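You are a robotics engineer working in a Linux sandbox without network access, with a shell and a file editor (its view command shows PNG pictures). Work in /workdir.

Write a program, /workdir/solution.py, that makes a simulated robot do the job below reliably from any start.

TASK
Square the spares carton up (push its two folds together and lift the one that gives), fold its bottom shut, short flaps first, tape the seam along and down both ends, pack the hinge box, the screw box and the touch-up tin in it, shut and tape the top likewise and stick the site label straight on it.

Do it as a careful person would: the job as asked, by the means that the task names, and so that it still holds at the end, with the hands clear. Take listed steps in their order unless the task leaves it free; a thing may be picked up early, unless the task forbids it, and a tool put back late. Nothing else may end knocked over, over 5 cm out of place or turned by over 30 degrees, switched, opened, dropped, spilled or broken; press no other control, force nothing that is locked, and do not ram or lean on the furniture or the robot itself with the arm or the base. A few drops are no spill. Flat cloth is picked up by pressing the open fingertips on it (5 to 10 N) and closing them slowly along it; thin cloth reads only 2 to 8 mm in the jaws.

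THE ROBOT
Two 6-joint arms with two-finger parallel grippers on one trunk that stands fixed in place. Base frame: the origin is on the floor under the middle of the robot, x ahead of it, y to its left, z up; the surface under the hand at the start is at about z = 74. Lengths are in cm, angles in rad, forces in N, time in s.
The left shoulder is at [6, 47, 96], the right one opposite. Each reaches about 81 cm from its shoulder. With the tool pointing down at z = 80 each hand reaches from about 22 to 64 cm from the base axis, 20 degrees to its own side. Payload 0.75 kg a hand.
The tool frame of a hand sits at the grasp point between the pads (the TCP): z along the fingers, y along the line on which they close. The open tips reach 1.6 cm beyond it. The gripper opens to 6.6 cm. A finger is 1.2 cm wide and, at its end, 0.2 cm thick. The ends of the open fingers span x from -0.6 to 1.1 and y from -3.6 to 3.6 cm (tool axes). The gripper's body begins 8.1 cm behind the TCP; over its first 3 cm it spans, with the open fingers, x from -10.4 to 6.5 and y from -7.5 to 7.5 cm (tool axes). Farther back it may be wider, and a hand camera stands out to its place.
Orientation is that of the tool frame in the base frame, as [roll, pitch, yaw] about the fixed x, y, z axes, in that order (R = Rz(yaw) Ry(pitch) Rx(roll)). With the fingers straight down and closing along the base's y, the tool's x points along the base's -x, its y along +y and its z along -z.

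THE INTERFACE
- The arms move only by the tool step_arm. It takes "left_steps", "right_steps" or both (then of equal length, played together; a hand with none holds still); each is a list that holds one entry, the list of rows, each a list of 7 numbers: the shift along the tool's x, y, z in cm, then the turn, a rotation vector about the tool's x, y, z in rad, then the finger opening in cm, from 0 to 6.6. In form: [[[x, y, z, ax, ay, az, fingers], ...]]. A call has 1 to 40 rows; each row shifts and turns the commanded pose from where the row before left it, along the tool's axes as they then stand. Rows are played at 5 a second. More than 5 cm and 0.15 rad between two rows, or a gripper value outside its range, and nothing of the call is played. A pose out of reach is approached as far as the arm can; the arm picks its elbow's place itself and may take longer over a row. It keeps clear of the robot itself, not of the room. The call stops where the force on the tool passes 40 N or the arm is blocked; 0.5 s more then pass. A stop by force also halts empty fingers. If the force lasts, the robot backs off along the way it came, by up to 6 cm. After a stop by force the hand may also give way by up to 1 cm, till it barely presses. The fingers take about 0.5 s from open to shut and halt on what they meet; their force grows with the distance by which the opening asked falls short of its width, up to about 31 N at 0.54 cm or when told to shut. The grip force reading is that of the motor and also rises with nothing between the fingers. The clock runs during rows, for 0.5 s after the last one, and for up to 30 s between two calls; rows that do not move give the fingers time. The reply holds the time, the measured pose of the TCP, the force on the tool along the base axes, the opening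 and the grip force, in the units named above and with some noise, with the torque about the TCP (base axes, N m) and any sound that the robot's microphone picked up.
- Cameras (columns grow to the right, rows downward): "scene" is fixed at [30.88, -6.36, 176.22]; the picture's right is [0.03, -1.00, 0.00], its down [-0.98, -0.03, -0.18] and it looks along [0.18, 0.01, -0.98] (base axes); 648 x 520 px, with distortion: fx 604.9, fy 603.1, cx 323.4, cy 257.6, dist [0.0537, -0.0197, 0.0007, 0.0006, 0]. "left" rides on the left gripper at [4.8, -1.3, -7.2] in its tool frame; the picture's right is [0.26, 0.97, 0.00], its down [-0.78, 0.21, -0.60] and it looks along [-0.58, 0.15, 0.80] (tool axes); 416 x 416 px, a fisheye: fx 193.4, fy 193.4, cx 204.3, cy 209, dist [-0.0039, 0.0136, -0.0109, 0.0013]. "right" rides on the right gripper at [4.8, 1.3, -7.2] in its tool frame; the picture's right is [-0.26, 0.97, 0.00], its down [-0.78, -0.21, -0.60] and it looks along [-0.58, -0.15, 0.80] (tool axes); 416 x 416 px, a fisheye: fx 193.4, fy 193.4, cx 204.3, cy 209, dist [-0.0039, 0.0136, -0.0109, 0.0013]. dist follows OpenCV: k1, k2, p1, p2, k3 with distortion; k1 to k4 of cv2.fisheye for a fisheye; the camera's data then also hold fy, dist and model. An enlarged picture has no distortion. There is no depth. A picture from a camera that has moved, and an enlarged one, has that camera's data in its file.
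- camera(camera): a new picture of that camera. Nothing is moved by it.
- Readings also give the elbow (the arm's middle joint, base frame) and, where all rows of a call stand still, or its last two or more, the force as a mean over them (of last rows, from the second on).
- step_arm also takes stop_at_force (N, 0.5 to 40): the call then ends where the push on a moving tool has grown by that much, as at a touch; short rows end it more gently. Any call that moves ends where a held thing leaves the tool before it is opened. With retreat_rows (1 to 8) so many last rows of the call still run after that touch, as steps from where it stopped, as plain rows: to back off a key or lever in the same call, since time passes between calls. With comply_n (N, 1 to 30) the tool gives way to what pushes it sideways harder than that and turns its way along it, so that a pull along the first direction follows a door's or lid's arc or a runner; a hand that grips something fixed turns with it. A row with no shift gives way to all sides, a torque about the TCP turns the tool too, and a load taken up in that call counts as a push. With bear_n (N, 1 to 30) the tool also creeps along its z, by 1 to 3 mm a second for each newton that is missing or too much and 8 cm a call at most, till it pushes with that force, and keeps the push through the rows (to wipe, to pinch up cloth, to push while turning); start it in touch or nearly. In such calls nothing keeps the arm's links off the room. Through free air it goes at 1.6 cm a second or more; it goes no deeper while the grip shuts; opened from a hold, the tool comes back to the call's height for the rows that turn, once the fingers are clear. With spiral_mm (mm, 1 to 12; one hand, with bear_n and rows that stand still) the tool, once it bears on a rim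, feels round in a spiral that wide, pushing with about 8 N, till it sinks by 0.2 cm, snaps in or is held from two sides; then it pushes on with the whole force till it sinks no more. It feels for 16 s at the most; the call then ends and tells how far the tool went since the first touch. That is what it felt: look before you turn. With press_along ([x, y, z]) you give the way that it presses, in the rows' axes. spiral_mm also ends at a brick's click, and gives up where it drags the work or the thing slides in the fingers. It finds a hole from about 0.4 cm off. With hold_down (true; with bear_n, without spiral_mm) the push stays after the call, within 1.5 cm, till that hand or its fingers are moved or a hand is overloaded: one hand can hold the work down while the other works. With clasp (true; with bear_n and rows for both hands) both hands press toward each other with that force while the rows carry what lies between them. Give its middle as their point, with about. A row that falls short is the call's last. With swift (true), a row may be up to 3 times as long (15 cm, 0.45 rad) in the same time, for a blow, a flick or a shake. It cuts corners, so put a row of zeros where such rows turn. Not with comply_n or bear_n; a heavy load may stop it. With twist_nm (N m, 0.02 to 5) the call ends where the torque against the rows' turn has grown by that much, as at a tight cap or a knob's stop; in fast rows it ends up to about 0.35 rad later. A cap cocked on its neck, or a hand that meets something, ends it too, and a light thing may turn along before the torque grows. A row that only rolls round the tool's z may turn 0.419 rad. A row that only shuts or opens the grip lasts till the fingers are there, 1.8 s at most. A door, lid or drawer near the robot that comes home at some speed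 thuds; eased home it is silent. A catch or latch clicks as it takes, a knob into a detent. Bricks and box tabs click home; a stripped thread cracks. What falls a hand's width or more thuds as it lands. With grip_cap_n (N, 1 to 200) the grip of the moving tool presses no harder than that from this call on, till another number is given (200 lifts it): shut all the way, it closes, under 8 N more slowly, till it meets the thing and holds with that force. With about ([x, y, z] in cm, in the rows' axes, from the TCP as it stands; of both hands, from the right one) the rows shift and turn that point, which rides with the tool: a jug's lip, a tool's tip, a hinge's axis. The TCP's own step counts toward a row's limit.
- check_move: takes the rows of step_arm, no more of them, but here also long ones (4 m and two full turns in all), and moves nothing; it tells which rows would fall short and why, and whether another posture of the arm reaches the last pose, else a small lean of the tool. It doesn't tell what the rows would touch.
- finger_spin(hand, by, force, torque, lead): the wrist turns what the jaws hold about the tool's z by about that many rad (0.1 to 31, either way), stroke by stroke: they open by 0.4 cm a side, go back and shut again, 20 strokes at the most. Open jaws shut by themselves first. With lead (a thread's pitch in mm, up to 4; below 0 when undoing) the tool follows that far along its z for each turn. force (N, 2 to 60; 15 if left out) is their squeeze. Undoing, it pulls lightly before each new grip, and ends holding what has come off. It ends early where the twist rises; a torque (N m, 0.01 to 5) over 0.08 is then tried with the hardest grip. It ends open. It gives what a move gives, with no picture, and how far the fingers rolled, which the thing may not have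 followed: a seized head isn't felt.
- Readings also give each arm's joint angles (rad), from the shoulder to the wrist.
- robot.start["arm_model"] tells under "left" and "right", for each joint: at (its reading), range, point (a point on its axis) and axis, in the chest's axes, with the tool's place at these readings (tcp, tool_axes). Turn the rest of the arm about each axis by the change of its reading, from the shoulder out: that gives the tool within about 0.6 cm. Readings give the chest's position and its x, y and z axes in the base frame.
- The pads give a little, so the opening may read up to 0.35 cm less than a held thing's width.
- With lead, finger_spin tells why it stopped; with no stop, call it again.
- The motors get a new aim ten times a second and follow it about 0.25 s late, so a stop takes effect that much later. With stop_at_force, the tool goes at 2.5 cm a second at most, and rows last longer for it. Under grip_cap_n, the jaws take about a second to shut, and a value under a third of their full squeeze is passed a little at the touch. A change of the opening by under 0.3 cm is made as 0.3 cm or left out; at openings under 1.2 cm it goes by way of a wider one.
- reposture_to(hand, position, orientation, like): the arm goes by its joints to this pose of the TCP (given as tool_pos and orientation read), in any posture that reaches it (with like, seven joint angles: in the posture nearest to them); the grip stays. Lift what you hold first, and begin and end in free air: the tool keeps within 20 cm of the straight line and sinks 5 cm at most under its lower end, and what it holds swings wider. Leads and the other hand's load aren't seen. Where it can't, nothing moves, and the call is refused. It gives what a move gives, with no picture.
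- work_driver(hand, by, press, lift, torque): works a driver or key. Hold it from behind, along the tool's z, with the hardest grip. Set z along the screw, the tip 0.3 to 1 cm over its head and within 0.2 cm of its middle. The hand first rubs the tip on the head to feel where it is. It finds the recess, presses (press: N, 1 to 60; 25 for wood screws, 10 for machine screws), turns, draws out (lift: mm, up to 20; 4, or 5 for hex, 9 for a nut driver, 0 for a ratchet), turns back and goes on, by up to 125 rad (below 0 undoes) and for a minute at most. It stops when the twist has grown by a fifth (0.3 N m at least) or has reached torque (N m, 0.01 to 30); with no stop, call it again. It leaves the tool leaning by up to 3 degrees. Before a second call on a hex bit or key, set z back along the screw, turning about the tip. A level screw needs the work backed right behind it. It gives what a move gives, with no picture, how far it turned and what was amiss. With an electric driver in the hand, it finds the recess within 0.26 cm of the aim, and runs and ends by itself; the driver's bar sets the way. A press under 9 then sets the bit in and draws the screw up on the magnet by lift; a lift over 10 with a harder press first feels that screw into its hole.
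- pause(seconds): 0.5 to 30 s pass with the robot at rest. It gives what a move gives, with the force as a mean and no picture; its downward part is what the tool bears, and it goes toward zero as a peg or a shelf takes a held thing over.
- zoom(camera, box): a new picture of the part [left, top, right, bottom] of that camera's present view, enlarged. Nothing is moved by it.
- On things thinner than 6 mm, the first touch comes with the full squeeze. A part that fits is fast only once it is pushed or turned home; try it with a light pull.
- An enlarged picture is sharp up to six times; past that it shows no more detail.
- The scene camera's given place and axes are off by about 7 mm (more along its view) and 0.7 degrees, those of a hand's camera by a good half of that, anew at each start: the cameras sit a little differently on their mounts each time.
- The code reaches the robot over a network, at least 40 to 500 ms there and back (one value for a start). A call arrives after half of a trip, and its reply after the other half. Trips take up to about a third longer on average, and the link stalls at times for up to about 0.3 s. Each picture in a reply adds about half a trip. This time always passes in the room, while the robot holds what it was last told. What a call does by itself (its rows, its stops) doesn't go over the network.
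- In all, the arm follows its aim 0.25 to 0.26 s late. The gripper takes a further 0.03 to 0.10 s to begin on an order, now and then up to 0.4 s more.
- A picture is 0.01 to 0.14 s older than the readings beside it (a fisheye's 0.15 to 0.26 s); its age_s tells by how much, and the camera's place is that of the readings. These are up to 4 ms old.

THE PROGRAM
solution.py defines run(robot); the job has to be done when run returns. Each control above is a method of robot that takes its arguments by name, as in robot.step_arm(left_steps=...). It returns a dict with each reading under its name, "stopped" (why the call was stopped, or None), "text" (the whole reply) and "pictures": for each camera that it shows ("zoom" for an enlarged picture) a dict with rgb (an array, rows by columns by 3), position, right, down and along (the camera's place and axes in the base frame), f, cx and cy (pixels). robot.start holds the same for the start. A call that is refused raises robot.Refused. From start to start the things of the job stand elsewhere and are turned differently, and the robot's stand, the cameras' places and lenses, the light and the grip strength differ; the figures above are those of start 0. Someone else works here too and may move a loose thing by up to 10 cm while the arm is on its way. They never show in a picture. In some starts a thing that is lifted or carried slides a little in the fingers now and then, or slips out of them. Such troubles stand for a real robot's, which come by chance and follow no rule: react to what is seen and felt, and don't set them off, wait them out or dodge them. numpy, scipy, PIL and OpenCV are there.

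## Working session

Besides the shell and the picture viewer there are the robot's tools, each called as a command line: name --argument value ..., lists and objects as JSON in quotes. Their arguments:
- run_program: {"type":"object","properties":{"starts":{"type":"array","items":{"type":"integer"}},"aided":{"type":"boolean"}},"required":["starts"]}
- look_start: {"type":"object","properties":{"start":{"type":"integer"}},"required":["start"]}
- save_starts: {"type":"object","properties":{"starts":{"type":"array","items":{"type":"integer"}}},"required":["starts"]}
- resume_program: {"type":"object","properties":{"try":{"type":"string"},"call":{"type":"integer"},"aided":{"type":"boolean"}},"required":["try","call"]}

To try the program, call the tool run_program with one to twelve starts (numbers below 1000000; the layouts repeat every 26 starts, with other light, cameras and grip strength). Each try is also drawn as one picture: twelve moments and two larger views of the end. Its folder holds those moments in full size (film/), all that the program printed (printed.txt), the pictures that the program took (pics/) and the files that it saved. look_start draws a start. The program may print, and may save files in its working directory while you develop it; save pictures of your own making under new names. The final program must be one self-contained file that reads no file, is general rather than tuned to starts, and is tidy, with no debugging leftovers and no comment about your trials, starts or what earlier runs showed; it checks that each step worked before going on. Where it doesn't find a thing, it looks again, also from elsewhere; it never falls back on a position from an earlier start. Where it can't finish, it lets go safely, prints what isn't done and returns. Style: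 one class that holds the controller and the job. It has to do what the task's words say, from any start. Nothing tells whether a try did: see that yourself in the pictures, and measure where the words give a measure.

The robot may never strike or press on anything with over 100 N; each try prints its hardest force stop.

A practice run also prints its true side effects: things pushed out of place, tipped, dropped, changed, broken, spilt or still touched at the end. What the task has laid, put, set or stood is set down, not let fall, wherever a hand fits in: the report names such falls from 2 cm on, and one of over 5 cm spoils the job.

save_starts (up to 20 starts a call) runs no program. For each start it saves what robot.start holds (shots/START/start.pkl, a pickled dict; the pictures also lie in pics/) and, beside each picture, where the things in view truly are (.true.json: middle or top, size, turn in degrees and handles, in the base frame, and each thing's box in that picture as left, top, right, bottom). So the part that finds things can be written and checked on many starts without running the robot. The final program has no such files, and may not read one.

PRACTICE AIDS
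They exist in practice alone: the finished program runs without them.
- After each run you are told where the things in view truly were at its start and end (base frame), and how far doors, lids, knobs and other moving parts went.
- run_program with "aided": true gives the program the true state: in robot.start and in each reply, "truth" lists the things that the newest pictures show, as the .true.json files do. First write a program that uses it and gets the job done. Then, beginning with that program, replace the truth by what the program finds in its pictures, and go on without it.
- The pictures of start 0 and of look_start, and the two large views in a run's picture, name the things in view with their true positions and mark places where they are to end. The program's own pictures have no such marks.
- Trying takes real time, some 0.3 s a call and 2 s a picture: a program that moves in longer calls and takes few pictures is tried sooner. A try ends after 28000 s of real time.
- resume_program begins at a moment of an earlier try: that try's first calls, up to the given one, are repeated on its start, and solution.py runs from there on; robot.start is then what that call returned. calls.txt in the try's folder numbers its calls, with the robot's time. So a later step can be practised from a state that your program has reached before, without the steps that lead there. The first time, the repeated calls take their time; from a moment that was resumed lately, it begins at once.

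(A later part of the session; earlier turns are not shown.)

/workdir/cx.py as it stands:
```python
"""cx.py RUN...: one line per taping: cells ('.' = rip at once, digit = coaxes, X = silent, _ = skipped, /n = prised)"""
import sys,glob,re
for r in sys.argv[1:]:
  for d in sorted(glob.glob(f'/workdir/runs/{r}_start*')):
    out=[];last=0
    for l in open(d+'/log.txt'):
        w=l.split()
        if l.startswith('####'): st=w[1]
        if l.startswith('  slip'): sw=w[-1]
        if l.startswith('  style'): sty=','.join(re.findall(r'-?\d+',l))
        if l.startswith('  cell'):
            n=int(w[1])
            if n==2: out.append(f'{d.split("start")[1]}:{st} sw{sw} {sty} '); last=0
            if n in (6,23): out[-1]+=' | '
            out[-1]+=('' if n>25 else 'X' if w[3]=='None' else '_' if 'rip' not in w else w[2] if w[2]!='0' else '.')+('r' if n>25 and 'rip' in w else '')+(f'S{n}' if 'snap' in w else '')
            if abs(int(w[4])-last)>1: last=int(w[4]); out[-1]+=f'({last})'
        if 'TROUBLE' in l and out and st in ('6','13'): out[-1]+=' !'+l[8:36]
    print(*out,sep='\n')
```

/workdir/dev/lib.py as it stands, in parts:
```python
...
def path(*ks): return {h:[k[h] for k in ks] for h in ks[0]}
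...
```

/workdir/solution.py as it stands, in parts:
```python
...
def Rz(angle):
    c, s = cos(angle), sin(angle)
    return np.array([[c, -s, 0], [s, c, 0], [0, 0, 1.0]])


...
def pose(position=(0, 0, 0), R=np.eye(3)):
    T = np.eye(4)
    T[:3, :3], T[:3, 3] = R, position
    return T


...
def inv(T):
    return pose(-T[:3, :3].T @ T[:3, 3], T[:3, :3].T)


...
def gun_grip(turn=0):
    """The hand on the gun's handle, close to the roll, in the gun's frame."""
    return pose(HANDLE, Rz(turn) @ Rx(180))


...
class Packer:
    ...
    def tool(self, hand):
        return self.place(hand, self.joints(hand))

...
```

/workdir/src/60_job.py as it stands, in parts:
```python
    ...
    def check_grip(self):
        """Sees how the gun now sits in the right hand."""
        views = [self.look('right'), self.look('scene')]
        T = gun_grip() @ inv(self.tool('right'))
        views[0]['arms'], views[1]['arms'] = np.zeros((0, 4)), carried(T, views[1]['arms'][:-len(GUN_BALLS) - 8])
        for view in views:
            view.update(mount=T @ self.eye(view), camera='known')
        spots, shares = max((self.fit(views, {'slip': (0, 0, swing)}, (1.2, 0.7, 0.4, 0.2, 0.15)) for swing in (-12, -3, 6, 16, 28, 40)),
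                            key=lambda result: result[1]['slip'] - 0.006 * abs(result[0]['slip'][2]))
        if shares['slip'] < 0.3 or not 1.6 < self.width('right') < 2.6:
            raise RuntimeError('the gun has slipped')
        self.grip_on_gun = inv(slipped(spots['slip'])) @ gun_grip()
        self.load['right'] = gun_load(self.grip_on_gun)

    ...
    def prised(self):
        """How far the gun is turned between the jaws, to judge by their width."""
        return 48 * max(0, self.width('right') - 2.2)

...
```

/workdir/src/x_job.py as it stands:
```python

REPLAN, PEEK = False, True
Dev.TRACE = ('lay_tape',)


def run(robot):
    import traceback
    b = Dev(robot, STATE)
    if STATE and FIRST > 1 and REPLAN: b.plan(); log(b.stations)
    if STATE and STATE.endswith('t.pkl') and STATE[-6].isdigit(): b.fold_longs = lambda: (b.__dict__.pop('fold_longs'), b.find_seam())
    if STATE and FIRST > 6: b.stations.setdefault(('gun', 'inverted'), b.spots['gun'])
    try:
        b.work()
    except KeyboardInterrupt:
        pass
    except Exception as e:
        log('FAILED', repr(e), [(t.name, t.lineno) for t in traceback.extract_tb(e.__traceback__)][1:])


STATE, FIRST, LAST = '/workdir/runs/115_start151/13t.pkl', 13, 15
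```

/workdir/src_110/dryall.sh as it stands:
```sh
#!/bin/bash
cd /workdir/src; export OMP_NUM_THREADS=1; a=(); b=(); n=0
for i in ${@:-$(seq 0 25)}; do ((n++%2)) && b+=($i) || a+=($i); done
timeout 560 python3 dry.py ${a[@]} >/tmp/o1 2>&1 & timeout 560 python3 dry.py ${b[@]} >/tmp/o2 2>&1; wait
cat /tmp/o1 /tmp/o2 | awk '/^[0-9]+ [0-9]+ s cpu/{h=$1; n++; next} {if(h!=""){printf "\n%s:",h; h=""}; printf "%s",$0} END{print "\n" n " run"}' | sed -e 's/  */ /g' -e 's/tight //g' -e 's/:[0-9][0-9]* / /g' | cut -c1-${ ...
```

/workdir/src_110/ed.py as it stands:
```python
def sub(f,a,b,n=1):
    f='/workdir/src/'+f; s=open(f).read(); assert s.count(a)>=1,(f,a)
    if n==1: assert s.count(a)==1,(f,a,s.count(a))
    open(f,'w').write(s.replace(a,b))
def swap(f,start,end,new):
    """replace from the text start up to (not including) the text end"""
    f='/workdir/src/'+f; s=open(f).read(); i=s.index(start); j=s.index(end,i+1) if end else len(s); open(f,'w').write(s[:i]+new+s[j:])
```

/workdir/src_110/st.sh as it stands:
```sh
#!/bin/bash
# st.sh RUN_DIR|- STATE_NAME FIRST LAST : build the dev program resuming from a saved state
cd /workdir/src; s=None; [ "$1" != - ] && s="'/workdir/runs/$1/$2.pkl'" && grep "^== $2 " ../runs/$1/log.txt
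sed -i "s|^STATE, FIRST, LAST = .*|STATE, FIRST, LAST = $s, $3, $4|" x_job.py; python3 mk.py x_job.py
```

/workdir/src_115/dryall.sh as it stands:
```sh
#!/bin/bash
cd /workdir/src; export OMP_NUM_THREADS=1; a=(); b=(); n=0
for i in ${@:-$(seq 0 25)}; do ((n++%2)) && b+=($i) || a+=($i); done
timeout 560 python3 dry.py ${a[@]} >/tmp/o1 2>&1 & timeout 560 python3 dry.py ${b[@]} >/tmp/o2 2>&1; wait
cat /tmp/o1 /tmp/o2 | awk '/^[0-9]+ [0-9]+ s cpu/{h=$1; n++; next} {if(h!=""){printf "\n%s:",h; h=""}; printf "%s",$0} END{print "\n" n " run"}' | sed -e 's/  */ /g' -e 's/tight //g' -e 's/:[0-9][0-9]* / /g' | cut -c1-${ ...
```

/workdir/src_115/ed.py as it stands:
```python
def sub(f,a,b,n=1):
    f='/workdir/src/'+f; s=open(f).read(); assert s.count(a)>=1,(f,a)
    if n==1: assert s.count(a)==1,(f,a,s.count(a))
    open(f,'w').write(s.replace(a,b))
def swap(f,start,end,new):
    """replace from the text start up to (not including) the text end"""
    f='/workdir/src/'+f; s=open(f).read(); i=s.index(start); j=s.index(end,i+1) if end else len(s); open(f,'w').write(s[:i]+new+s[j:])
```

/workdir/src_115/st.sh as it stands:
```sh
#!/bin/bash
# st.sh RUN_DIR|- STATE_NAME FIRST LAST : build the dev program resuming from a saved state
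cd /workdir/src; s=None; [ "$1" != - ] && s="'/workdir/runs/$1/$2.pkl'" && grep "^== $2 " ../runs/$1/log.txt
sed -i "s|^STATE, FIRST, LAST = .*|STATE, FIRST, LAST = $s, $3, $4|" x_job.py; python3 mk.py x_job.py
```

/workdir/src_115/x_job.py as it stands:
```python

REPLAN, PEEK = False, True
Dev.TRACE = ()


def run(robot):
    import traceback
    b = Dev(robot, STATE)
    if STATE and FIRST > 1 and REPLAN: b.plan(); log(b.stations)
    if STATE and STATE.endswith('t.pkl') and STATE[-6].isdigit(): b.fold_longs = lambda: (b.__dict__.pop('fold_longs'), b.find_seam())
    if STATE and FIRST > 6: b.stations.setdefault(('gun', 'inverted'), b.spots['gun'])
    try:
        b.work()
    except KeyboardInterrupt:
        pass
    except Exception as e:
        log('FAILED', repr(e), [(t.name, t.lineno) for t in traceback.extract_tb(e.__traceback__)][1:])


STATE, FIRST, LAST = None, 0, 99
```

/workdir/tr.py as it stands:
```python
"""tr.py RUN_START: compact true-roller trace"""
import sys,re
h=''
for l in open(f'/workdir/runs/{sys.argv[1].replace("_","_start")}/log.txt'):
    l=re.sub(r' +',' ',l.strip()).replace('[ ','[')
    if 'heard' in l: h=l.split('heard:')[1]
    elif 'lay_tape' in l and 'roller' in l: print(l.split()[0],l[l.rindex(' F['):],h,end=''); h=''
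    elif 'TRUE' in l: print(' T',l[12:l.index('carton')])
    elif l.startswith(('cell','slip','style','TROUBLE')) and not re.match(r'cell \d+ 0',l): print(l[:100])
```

View /tmp/a.png

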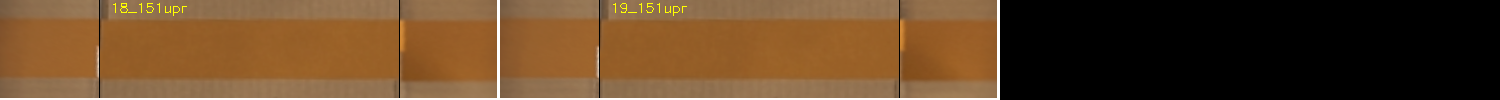

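```bash
cd /workdir; awk '/^#### 14/,/find upright/' runs/119_start151/log.txt | sed -e 's/  */ /g' -e 's/\[ /[/g' -e 's/roller.*aim.*//' | cut -c1-170; cat src/50_seeing.py
```

```text
#### 14 lay_gun_aside t=1038 cpu=4 mem=139
 slip [0.11 0.36 0.36 0.32 0.27 0.29] roller [-0.85 0. -4.97] swing 14.8
 gun in hand (age 0): centre [0.6 -0.6 1.2] handle [0.6 1.1 -0.9] pivot -12.6
[507] lay_gun_down:2004 R p[41.9 -38.9 130.9] e[-0.2 -0.4 -0.3] F[-5. 1. -7.] w2.2 
[509] lay_gun_down:2004 R p[43.7 -60.8 86.4] e[-0.2 -0. -0.7] F[-6. 4. -2.] w2.2 
[510] lay_gun_down:2004 R p[44. -60. 77.4] e[0.1 0.2 0.2] F[5. -3. -8.] w2.2 
[511] lay_gun_down:2004 R p[43.8 -59.9 76.9] e[-0.1 0.3 0. ] F[1. 0. 1.] w2.2
[512] lay_gun_down:2004 R p[43.7 -60. 76.7] e[-0.1 0.2 -0.1] F[2. -0. 0.] w3.8
[513] lay_gun_down:2004 R p[43.8 -60. 87.1] e[-0. 0.2 0.2] F[-1. 0. -4.] w3.8
[514] lay_gun_aside:2060 L p[30.8 42.2 111. ] e[-0.4 0.3 -0.2] F[4. -1. 2.] w0.0
[515] lay_gun_aside:2060 R p[30.6 -41.5 110.8] e[-0.5 0.2 -0.2] F[-1. -1. -3.] w3.8
 find upright share [0.77 0.77] [41.7 -11.9 146.7 92.5 90. 90. 90. 90. ] true [41.6 -12. 147. 87.9 90. 90. 90.2 90.3]

    # ------------------------------------------------------------ looking

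    def view(self, camera, picture):
        """A picture with what is needed to measure in it."""
        if camera not in self.grey:
            self.grey[camera] = table_grey(picture)
        arms = [self.balls(h, self.joints(h), self.width(h)) for h in HANDS if h != camera]
        if camera in HANDS:
            arms.append(carried(self.tool(camera), finger_balls(self.width(camera)) * [1, 1, 1, 1.35]))
        view = {'camera': camera, 'picture': picture, 'image': balanced(picture, self.grey[camera]),
                'arms': np.vstack(arms), 'mount': camera_pose(picture)}
        if camera in HANDS:
            view.update(motors=self.motors(camera), mount=inv(self.reading(camera)) @ view['mount'])
        return view

    def look(self, camera):
        return self.view(camera, self.call('camera', camera=camera)['pictures'][camera])

    def looks(self, name):
        """Views by the scene camera and by each empty hand that is near the thing."""
        near = [h for h in HANDS if self.load[h] is NO_LOAD and norm(self.aim(h)[:2, 3] - self.spots[name][:2]) < 42]
        self.latest = [self.look(camera) for camera in (*near, 'scene')]
        return self.latest

    def eye(self, view, error=None):
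        """Where the camera of a view truly was."""
        camera = view['camera']
        error = self.errors[camera] if error is None else error
        T = view['mount'] @ offset(error[-6:])
        return footing(camera, error) @ fk(camera, view['motors'] + error[:6]) @ T if camera in HANDS else T

    def overhead(self, views, points, names):
        """The maps of the named colours at these points, blended from all views, and the weight that each view has at each point."""
        sums, weights = dict.fromkeys(names, 0), []
        for view in views:
            eye = self.eye(view)
            maps, way = colours(view, project(view['picture'], eye, points)), eye[:3, 3] - points
            weight = maps['known'] * ramp(way[..., 2] / norm(way), 0.55, 0.9) * (way @ eye[:3, 2] < 0)
            weights.append(np.float32(weight * ~hidden(eye[:3, 3], points, view['arms']) * np.minimum(view['picture']['f'] / norm(way), 10)))
            for c in names:
                sums[c] = sums[c] + (maps[c].T * weights[-1].T).T
        return {c: np.float32(sums[c].T / (sum(weights).T + 0.05)).T for c in names}, np.array(weights)

    def table_edge(self, views, points, contrast):
        """The first row of these points on the table's plane at which the table ends in a straight line, or the view does."""
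        maps, weights = self.overhead(views, points, ['rgb'])
        balls = np.insert(points.reshape(-1, 3), 3, 2.5, axis=1)
        bare = np.min([gaps(balls, self.obstacles[name]) for name in ('carton', 'label', 'gun', *GOODS)], axis=0) > 0
        usable = (weights.sum(axis=0) > 1) & bare.reshape(points.shape[:2])
        change = np.ma.masked_array(maps['rgb'][4:] - maps['rgb'][:-4], np.dstack([~(usable[4:] & usable[:-4])] * 3))
        strength = norm(np.ma.median(change, axis=1).filled(1))
        return points[3 + np.argmax(np.r_[strength, 1] > contrast), 0]

    def seam(self, view, rim):
        """The dark line between the long flaps: how plain it is, how far it lies off the rim's middle and how far it is turned."""
        best, across = (0, 0, 0), np.arange(-50, 51) * 0.06
        maps, weights = self.overhead([view], app(rim, grid(np.arange(-44, 45) / 4, across, 0)), ['rgb', 'card'])
        light = maps['rgb'].mean(axis=2) + 0.05
        beside, card = (np.minimum(np.roll(a, 7, 1), np.roll(a, -7, 1)) for a in (light, maps['card'] * (weights[0] > 0.3)))
        groove = np.clip(1 - light / beside, 0, 0.5) * card
        for turn in np.arange(-7, 7.1, 0.25):
            line = sum(np.roll(row, -round((i - 44) / 4 * sin(turn) / 0.06)) for i, row in enumerate(groove)) / 4
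            best = max(best, (line.max() - np.median(line), across[line.argmax()], turn))
        return best

    def match(self, views, name, spot, reach, turns):
        """The best match of a thing within reach (cm) of a spot and at these turns from it: its score, up to 1, and its spot."""
        parts = shape(name, spot)
        height = max(p[1][2, 3] for p in parts)
        radius = max(norm(p[1][:2, 3] - spot[:2]) + norm(p[2]) for p in parts) + 2
        step = max(0.3, radius / 50)
        inner, outer = (np.arange(-int(r / step), int(r / step) + 1) * step for r in (radius, radius + reach))
        maps, weights = self.overhead(views, grid(spot[0] + outer, spot[1] + outer, height), {p[0] for p in parts} - {'any'})
        unseen = np.float32(0.35 * ramp(weights.sum(axis=0), 0.5, 0))
        origin = np.average([self.eye(view)[:3, 3] for view in views], axis=0, weights=weights.sum(axis=(1, 2)) + 1e-9)
        best = (-1, spot)
        for turn in turns:
            turned = np.r_[spot[:2], spot[2] + turn, spot[3:]]
            seen, score = cast(origin, grid(spot[0] + inner, spot[1] + inner, height), shape(name, turned)), 0
            for colour, values in maps.items():
                inside = seen == colour
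                around = (cv2.blur(np.float32(inside), (9, 9)) > 0.1) & ~inside & (seen != 'any')
                template = np.float32(inside / max(1, inside.sum()) - around / max(1, around.sum()))
                score = score + cv2.matchTemplate(values + unseen, template, cv2.TM_CCORR) / len(maps)
            where = np.array(np.unravel_index(score.argmax(), score.shape))
            if score.max() > best[0]:
                best = (float(score.max()), np.r_[turned[:2] + (where - (len(score) - 1) / 2) * step, turned[2:]])
        return best

    def fit(self, views, spots, reaches, calibrate=False):
        """Moves the things (and the cameras' and joints' errors) till their outlines lie on those in the views.

        Gives the spots, and for each thing the share of its outline that the better views show there.
        """
        state = {name: np.array(spot, float) for name, spot in spots.items()}
        prior = {name: (spot.copy(), spread(spot)) for name, spot in state.items()}
        for camera in {view['camera'] for view in views} if calibrate else ():
            state[camera] = self.errors[camera].copy()
            prior[camera] = (0, ERROR_SPREAD[camera in HANDS])
        ends = np.cumsum([0] + [len(x) for x in state.values()])
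        columns = {key: slice(a, b) for key, a, b in zip(state, ends, ends[1:])}
        for reach in reaches:
            bodies = {name: [shape(name, state[name] + d) for d in nudges(prior[name][1])] for name in spots}
            slopes, misses, noise, shares = [], [], [], {name: [0.0] for name in spots}
            for view in views:
                camera, picture = view['camera'], view['picture']
                eyes = [self.eye(view, state[camera] + d) for d in nudges(prior[camera][1])] if calibrate else [self.eye(view)]
                for name, body in bodies.items():
                    index, local, found, normal, count = outline(view, eyes[0], body[0], reach)
                    if len(index) < 4:
                        continue
                    points = [placed_points(parts, index, local) for parts in body]
                    slope = np.zeros((len(index), ends[-1]))
                    for key, pairs in ((name, [(eyes[0], p) for p in points]), (camera, [(e, points[0]) for e in eyes])):
                        miss = np.column_stack([((project(picture, *pair) - found) * normal).sum(axis=1) for pair in pairs])
                        if key in columns:
                            slope[:, columns[key]] = (miss[:, 1:] - miss[:, :1]) / NUDGE
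                    pixel = norm(points[0] - eyes[0][:3, 3]) / picture['f']
                    slopes.append(slope), misses.append(miss[:, 0]), noise.append(np.hypot(0.4, max(0.06, reach / 5) / pixel))
                    shares[name].append((np.abs(miss[:, 0]) < np.hypot(0.8, 0.2 / pixel)).sum() / max(count, 20))
            if not slopes:
                return spots, dict.fromkeys(spots, 0.0)
            noise = np.concatenate(noise)
            slope, miss = np.vstack(slopes) / noise[:, None], np.concatenate(misses) / noise
            drift, step = np.concatenate([(state[key] - prior[key][0]) / prior[key][1] for key in state]), np.zeros(ends[-1])
            for _ in range(8):
                weighted = slope.T / (1 + (miss + slope @ step) ** 2) / 6
                step = -np.linalg.solve(weighted @ slope + np.eye(ends[-1]), weighted @ miss + drift)
            for key in state:
                state[key] += step[columns[key]] * prior[key][1]
        for camera in state.keys() - spots.keys():
            if camera in HANDS:
                self.q[camera] = self.q[camera] + (state[camera] - self.errors[camera])[:6]
            self.errors[camera] = state[camera]
        return {name: state[name] for name in spots}, {name: sorted(found)[-1 - len(found) // 5] for name, found in shares.items()}
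```

```bash
cd /workdir/src; cat > /tmp/e1.py <<'E'
from ed import *
sub('60_job.py', "T = gun_grip() @ inv(self.tool('right'))", "T = gun_grip(self.prised()) @ inv(self.tool('right'))")
E
PYTHONPATH=. python3 /tmp/e1.py; python3 - <<'E'
import sys; sys.path.insert(0,'/workdir')
from solution import *
print(np.allclose(gun_grip(10), gun_grip()@pose(R=Rz(-10))))
E
./st.sh 115_start144 6t 6 8
```

```text
True
== 6t call 198 t 410
```

resume_program --try "115_start144" --call 198 --aided true

```text
start 144: the program ran to its end; ended at 565 s after 91 calls; force stops 0; side effects: none; picture: runs/120_start144/film.png
truly, at the start (base frame, cm): spares carton middle [43.5, -6.9, 74.2], turned -91.0 degrees; hinge box middle [43.5, 23.5, 75.8], turned -46.0 degrees; spares carton inside top [39.0, -6.8, 82.8], turned -91.0 degrees; screw box middle [45.1, 11.7, 75.9], turned -92.0 degrees; touch-up tin middle [30.0, 23.1, 76.0], turned 79.0 degrees; site label middle [55.5, 13.0, 81.5], turned -90.0 degrees; spares carton left bottom flap middle [34.6, -3.2, 74.9], turned to 0.0 degrees (shut 90.0, open 0.0); spares carton front bottom flap middle [34.1, -6.7, 74.2], turned to 0.0 degrees (shut 90.0, open 0.0); label feeder middle [58.1, 13.0, 77.7], turned -90.0 degrees; spares carton left wall middle [43.6, -3.4, 74.9], turned to 2.0 degrees (shut 90.0, open 0.0); spares carton back bottom flap middle [33.7, -23.7, 75.2], turned to 0.0 degrees (shut 90.0, open 0.0); spares carton back wall middle [43.1, -23.9, 75.2], turned to 178.0 degrees (shut 90.0, open 0.0); spares carton left top flap middle [52.6, -3.6, 74.9], turned to 0.0 degrees (shut 90.0, open 0.0); spares carton front top flap middle [52.9, -7.1, 74.2], turned to 0.0 degrees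 (shut 90.0, open 0.0); spares carton back top flap middle [52.5, -24.1, 75.2], turned to 0.0 degrees (shut 90.0, open 0.0)
truly, at the end (base frame, cm): spares carton middle [32.7, -17.5, 87.6], turned -32.0 degrees; hinge box middle [43.4, 30.4, 75.8], turned 1.0 degrees; spares carton inside top [37.3, -10.2, 92.1], turned -32.0 degrees; screw box middle [57.4, 28.4, 75.9], turned -90.0 degrees; touch-up tin middle [30.0, 23.1, 76.0], turned 79.0 degrees; site label middle [55.5, 13.0, 81.5], turned -90.0 degrees; spares carton front bottom flap middle [35.0, -13.9, 92.7], turned to 90.2 degrees (shut 90.0, open 0.0); spares carton right bottom flap middle [44.3, -14.5, 92.3], turned to 90.0 degrees (shut 90.0, open 0.0); spares carton right wall middle [47.8, -16.9, 87.6], turned to 88.0 degrees (shut 90.0, open 0.0); red tape gun middle [46.2, -53.2, 76.9], turned 5.0 degrees; spares carton left bottom flap middle [30.8, -6.3, 92.3], turned to 90.0 degrees (shut 90.0, open 0.0); spares carton back bottom flap middle [40.1, -6.8, 92.7], turned to 90.3 degrees (shut 90.0, open 0.0); spares carton front top flap middle [32.7, -17.5, 78.3], turned to 0.9 degrees (shut 90.0, open 0.0); spares carton right top flap middle [47.8, -16.9, 78.7], turned to -0.1 degrees (shut 90.0, open 0.0); spares carton left wall middle [27.3, -3.8, 87.6], turned to 88.0 degrees (shut 90.0, open 0.0)
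truly, parts that move: spares carton left bottom flap turns from 90 (shut) to 0 (open) degrees: 0 at the start, -16.8 to 137.6 on the way, 90 at the end; spares carton front bottom flap turns from 90 (shut) to 0 (open) degrees: 0 at the start, -2.8 to 90.3 on the way, 90.2 at the end; spares carton left wall turns from 90 (shut) to 0 (open) degrees: 2 at the start, 2 to 135 on the way, 88 at the end; spares carton back bottom flap turns from 90 (shut) to 0 (open) degrees: 0 at the start, -0.4 to 90.3 on the way, 90.3 at the end; spares carton back wall turns from 90 (shut) to 0 (open) degrees: 178 at the start, 45 to 178 on the way, 92 at the end; spares carton left top flap turns from 90 (shut) to 0 (open) degrees: 0 at the start, 0 to 0 on the way, -0 at the end; spares carton front top flap turns from 90 (shut) to 0 (open) degrees: 0 at the start, -1.3 to 1.2 on the way, 0.9 at the end; spares carton back top flap turns from 90 (shut) to 0 (open) degrees: 0 at the start, 0 to 4.3 on the way, 0.4 at the end
```

```bash
cd /workdir; python3 tr.py 120_144; grep "gun in hand" runs/120_start144/log.txt
```

```text
slip [0.25 0.34 0.35 0.36 0.45 0.17] roller [0.36 0. -0.14] swing 1.3
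style {'heel': 0, 'near': (6, 0), 'far': (165, 0)}
slip [0.72 0.63 0.65 0.64 0.44 0.17] roller [-0.09 0. -1.03] swing 3.1
style {'heel': 0, 'near': (6, 0), 'far': (165, 0)}
[219]  F[0. 1. -2.] w2.18 roller [-14.5 -0.1 -4.7] aim [-14.4 0. -4.7] s162  T [-14.5 0.1 -4.8] s162 
[221]  F[10. -4. -3.] w2.18 roller [-13.8 -0.1 -4.7] aim [-13.6 0. -4.5] s165  rip T [-13.9 0. -4.9] s164 
[223]  F[15. -3. -11.] w2.18 roller [-13.8 -0. -2.6] aim [-13.6 -0. -2.3] s164  rip T [-13.9 0.1 -2.6] s164 
[225]  F[16. -3. -11.] w2.18 roller [-13.8 -0. -0.8] aim [-13.6 -0. -0.4] s164  rip T [-13.9 0.1 -0.9] s164 
[227]  F[8. 2. -5.] w2.18 roller [-11.2 0. 2.4] aim [-11.2 0. 2.4] s90  T [-11.7 0.2 2.2] s90 
[229]  F[-0. 1. 6.] w2.18 roller [-11.1 0.1 1.5] aim [-10.8 -0. 1.3] s90  rip T [-11.4 0.1 1.3] s90 
[231]  F[6. 2. 2.] w2.18 roller [-9.3 0.3 1.4] aim [-8.5 -0. 1.3] s87  rip T [-9.6 0.3 1.2] s87 
[233]  F[6. 2. 2.] w2.18 roller [-6.9 0.2 1.4] aim [-6.3 0. 1.3] s85  rip T [-7.2 0.3 1.3] s85 
[235]  F[6. 2. 2.] w2.18 roller [-5. 0.1 1.4] aim [-4.2 0. 1.3] s83  rip T [-5.2 0.4 1.3] s83 
[237]  F[5. 3. 2.] w2.18 roller [-3. 0.2 1.4] aim [-2.2 -0. 1.3] s81  rip T [-3.1 0.3 1.3] s82 
[243]  F[6. 3. 4.] w2.18 roller [-0.9 0.3 1.4] aim [-0.2 0. 1.3] s79  rip T [-1.2 1.3 1.3] s79 
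[245]  F[6. 4. 3.] w2.18 roller [1. 0.2 1.4] aim [1.8 0. 1.3] s77  rip T [0.6 1. 1.3] s77 
[247]  F[5. 3. 4.] w2.18 roller [2.9 0.2 1.4] aim [3.8 0. 1.3] s75  rip T [2.5 1.2 1.2] s75 
[249]  F[4. 3. 4.] w2.18 roller [4.8 0.2 1.4] aim [5.8 0. 1.3] s72  rip T [4.3 1.1 1.3] s72 
[251]  F[0. -4. 6.] w2.18 roller [6.8 0.1 1.4] aim [7.8 -0. 1.3] s70  rip T [6.3 1.1 1.3] s70 
[253]  F[-0. -5. 4.] w2.18 roller [9. -0. 1.4] aim [9.8 -0. 1.3] s68  rip T [8.4 0.9 1.3] s68 
[255]  F[-1. -5. 3.] w2.18 roller [10.8 -0.1 1.4] aim [11.6 -0. 1.3] s66  rip T [10.2 0.9 1.2] s66 
[257]  F[0. -5. -1.] w2.18 roller [14.4 -0.3 -0.8] aim [14.6 -0. -1.1] s-8  T [13.9 0.7 -0.6] s-8 
[259]  F[-8. 12. -8.] w2.18 roller [13.9 -0.3 -0.8] aim [13.6 0. -1.3] s-7  rip T [13.4 0.7 -0.6] s-7 
[261]  F[-8. 10. -10.] w2.18 roller [13.8 -0.3 -2.5] aim [13.6 -0. -3.3] s-2  rip T [13.4 1.2 -2.6] s-1 
[263]  F[-8. 9. -8.] w2.21 roller [13.6 -0.4 -4.7] aim [13.6 -0. -5.2] s5  rip T [13.4 1.2 -5. ] s7 
[265]  F[-2. 8. -4.] w2.31 roller [13.3 -0.3 -4.6] aim [13.5 0. -5.2] s60  T [14.7 1.2 -5.2] s66 
[267]  F[1. 1. -8.] w2.31 roller [17.3 -0.1 9.2] aim [17.5 0. 9.5] s56  snap T [18.6 1.5 8.6] s62 
slip [0.75 0.71 0.73 0.71 0.34 0.28] roller [0.2 0. -0.32] swing 1.1
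  gun in hand (age 0): centre [-0.3  0.1 -0.8] handle [-0.3  0.2 -0.7] pivot 0.7
  gun in hand (age 0): centre [ 0.3 -0.2 -0.2] handle [ 0.3 -0.2 -0.4] pivot -0.9
  gun in hand (age 0): centre [-0.1 -0.5 -0.4] handle [-0.2  0.5 -0.5] pivot -0.6
```

```bash
cd /workdir; ls runs | cut -d_ -f1 | uniq -c | awk '$1>3{printf "%s(%s) ",$2,$1}'; echo; python3 cx.py 110 104 | grep ":6"; awk '/\[237\]/,/\[245\]/' runs/120_start144/log.txt | sed -e 's/  */ /g' -e 's/\[ /[/g' | cut -c1-150; sed -n '/^def nudging/,/^def at_fold/p;/^def closing/,/^def taping/p' src/25_scripts.py
```

```text
003(4) 059(12) 060(4) 090(6) 092(12) 093(12) 095(12) 096(4) 097(8) 098(8) 099(8) 101(8) 104(6) 105(4) 110(12) 115(12) 
130:6 sw1.3 0,6,165,0 ... | ............ | ...S27
131:6 sw9.6 0,6,165,0 ... | .....3...... | ...S26
132:6 sw6.4 0,6,165,0 .... | X........... | ...S27
133:6 sw8.3 0,6,165,0 ... | .......3.... | ...S27
134:6 sw6.2 0,6,165,0 ... | ............ | ...S26
135:6 sw2.4 0,6,155,0 ... | ........1... | ..1S27
137:6 sw1.2 0,6,165,0 .... | X........... | ...S27
138:6 sw5.8 0,6,165,0 ... | ...........1. | ...S27
139:6 sw9.7 0,6,165,0 ... | .....3...... | ...S27(2)
140:6 sw1.1 0,6,165,0 ... | ............ | ...S27(3)
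141:6 sw-0.5 0,6,150,0 ... | .........1... | ..1S27(2) !a move ended early: stopped  !a move ended early: stopped  !a move ended early: stopped 
27:6 sw9.9 0,6,165,0 ... | .........1(2).1.(0) | ...S27(6)
33:6 sw2.6 0,6,165,0 ... | .........11(2).(0) | .3.(6)S27(2)
36:6 sw0.9 0,6,165,0 .... | X........... | ...S27(3)
40:6 sw1.9 0,6,165,0 ... | ............ | ...S27(2)
44:6 sw5.3 0,6,165,0 ... | XX !the tape does not take [('ta
44:6 sw1.5 0,6,165,0 X !the tape does not take [('ta
44:6 sw2.4 0,6,165,0 X !the tape does not take [('ta
50:6 sw13.5 -4,6,160,0 ... | ............ | ..1S27
[237] lay_tape:2025 R p[41.3 -12. 112. ] e[0.5 -0.3 0.2] F[5. 3. 2.] w2.18 roller [-3. 0.2 1.4] aim [-2.2 -0. 1.3] s81
 TRUE roller [-3.1 0.3 1.3] s82 carton [37.1 -10.6 148. 87.9] age 0
 cell 10 0 0 0 rip
[239] lay_tape:2025 L p[32.5 -7.7 94.6] e[-0.5 -0.1 -0. ] F[-3. 9. 2.] w4.56
[240] lay_tape:2025 L p[38.9 0.4 98.4] e[0.2 0. 0.2] F[1. -2. 3.] w0.0
[241] lay_tape:2025 L p[38.1 -3.2 94.7] e[-0.2 -0.1 0.1] F[-4. 4. 1.] w0.0
[242] lay_tape:2025 L p[38.1 -3.3 94.6] e[-0.2 -0.2 0. ] F[2. -1. 19.] w0.0
 NOTE 243 heard: rip
[243] lay_tape:2025 R p[38.8 -10.6 112. ] e[0.2 -0.2 0.1] F[6. 3. 4.] w2.18 roller [-0.9 0.3 1.4] aim [-0.2 0. 1.3] s79
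 TRUE roller [-1.2 1.3 1.3] s79 carton [37.4 -10. 147. 87.9] age 0
 cell 15 0 0 0 rip
 NOTE 245 heard: rip
[245] lay_tape:2025 R p[36.8 -9.2 112. ] e[0.4 -0.2 0.1] F[6. 4. 3.] w2.18 roller [1. 0.2 1.4] aim [1.8 0. 1.3] s77
def nudging(rim, i, angle, along=0, lean=45, swing=0, out=6.3):
    """The hand with its fingertips on the outside of a flap; as that turns, they roll from one corner on to the other."""
    R = wall(rim, i)[:3, :3] @ Rz(swing) @ axes(Y * sin(lean) - Z * cos(lean), -Y)
    corner = 0.6 * np.clip((angle + lean - 90) / 20, -1, 1)
    return tip_at(app(flap(rim, i, angle), [along + corner * sin(swing), -0.2, out - corner * cos(swing)]), R, (corner, 0, 1.6))


def at_fold(spot, hand, across, up, lean, corner=-0.6):
def closing(rim, lean=45, swing=15):
    """Folds both long flaps down and leaves the left hand's spread fingers holding them; lean and swing are the right hand's."""
    def left(*angles):
        return [nudging(rim, 3, angle, 0, 38, 35, 5.9) for angle in angles]

    def right(*angles):
        return [nudging(rim, 2, angle, 1, lean, swing) for angle in angles]

    def backing(away):
        return shifted(nudging(rim, 2, 0, 1, lean, swing, -1.8), away * across)

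    def straddle(angle):
        return tip_at(app(flap(rim, 3, angle), [5, -0.3, 6.3]) + 2.45 * across, rim[:3, :3] @ axes(-X - Z, -Z), (0.6, 0, 1.6))
    across = rim[:3, 1]
    return [dict(left=left(-5)[0], jaws={'left': 0}, free=True), dict(right=backing(3), jaws={'right': 0}, free=True),
            dict(left=left(15, 30, 45, 60, 75, 90), right=[backing(1), backing(0)], speed=6),
            dict(push={'left': -22 * Z}),
            dict(right=[backing(1.5), *right(-12, 3)], speed=8),
            dict(right=right(20, 35, 50, 65, 80, 90), speed=6,
                 push={'right': [-a * across - b * Z for a, b in ((6, 2), (6, 4), (5, 6), (3, 8), (1, 9), (0, 18))],
                       'left': [a * across - 22 * Z for a in (3, 3, 3, 2, 0, 0)]}),
            dict(left=left(75, 60, 35, 15), push=unloaded('left'), speed=8),
            dict(left=[shifted(left(15)[0], 4 * Z), shifted(straddle(30), 6 * Z), straddle(30)], jaws={'left': 4.6}),
            dict(left=[straddle(angle) for angle in (50, 65, 80, 90)], speed=6,
                 push={'left': [a * across - b * Z for a, b in ((1, 1), (2, 4), (1, 8), (0, 12))]}),
            dict(right=back(right(90)[0], 8), push={'right': 0 * Z, 'left': -26 * Z})]


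def taping(state, spot, grip, far=(141, 0), near=(27, 12), heel=0, prised=0, aside=0):
```

```bash
cd /workdir; sed -i "s/            n=int(w\[1\])/            n=int(w[1]); n-=(int(r)>118 and st=='13' and n>2)/" cx.py; cd src; sed -i "s/^Dev.TRACE = .*/Dev.TRACE = ()/" x_job.py; ./st.sh - - 0 99; ./dryall.sh; grep -h style /tmp/dry/*/log.txt | sort | uniq -c | sort -rn | head -30
```

```text
26 run
     42   style {'heel': 0, 'near': (6, 0), 'far': (165, 0)}
     18   style {'heel': 0, 'near': (24, 12), 'far': (165, 0)}
     12   style {'heel': 0, 'near': (24, 12), 'far': (165, 4)}
      8   style {'heel': 0, 'near': (24, 12), 'far': (150, 0)}
      6   style {'heel': 0, 'near': (24, 12), 'far': (160, 0)}
      4   style {'heel': 0, 'near': (6, 0), 'far': (160, 0)}
      4   style {'heel': 0, 'near': (6, 0), 'far': (150, 0)}
      4   style {'heel': 0, 'near': (24, 12), 'far': (155, 0)}
      2   style {'heel': 0, 'near': (6, 0), 'far': (155, 0)}
      2   style {'heel': 0, 'near': (24, 12), 'far': (160, 4)}
      2   style {'heel': 0, 'near': (24, 12), 'far': (155, 4)}
```

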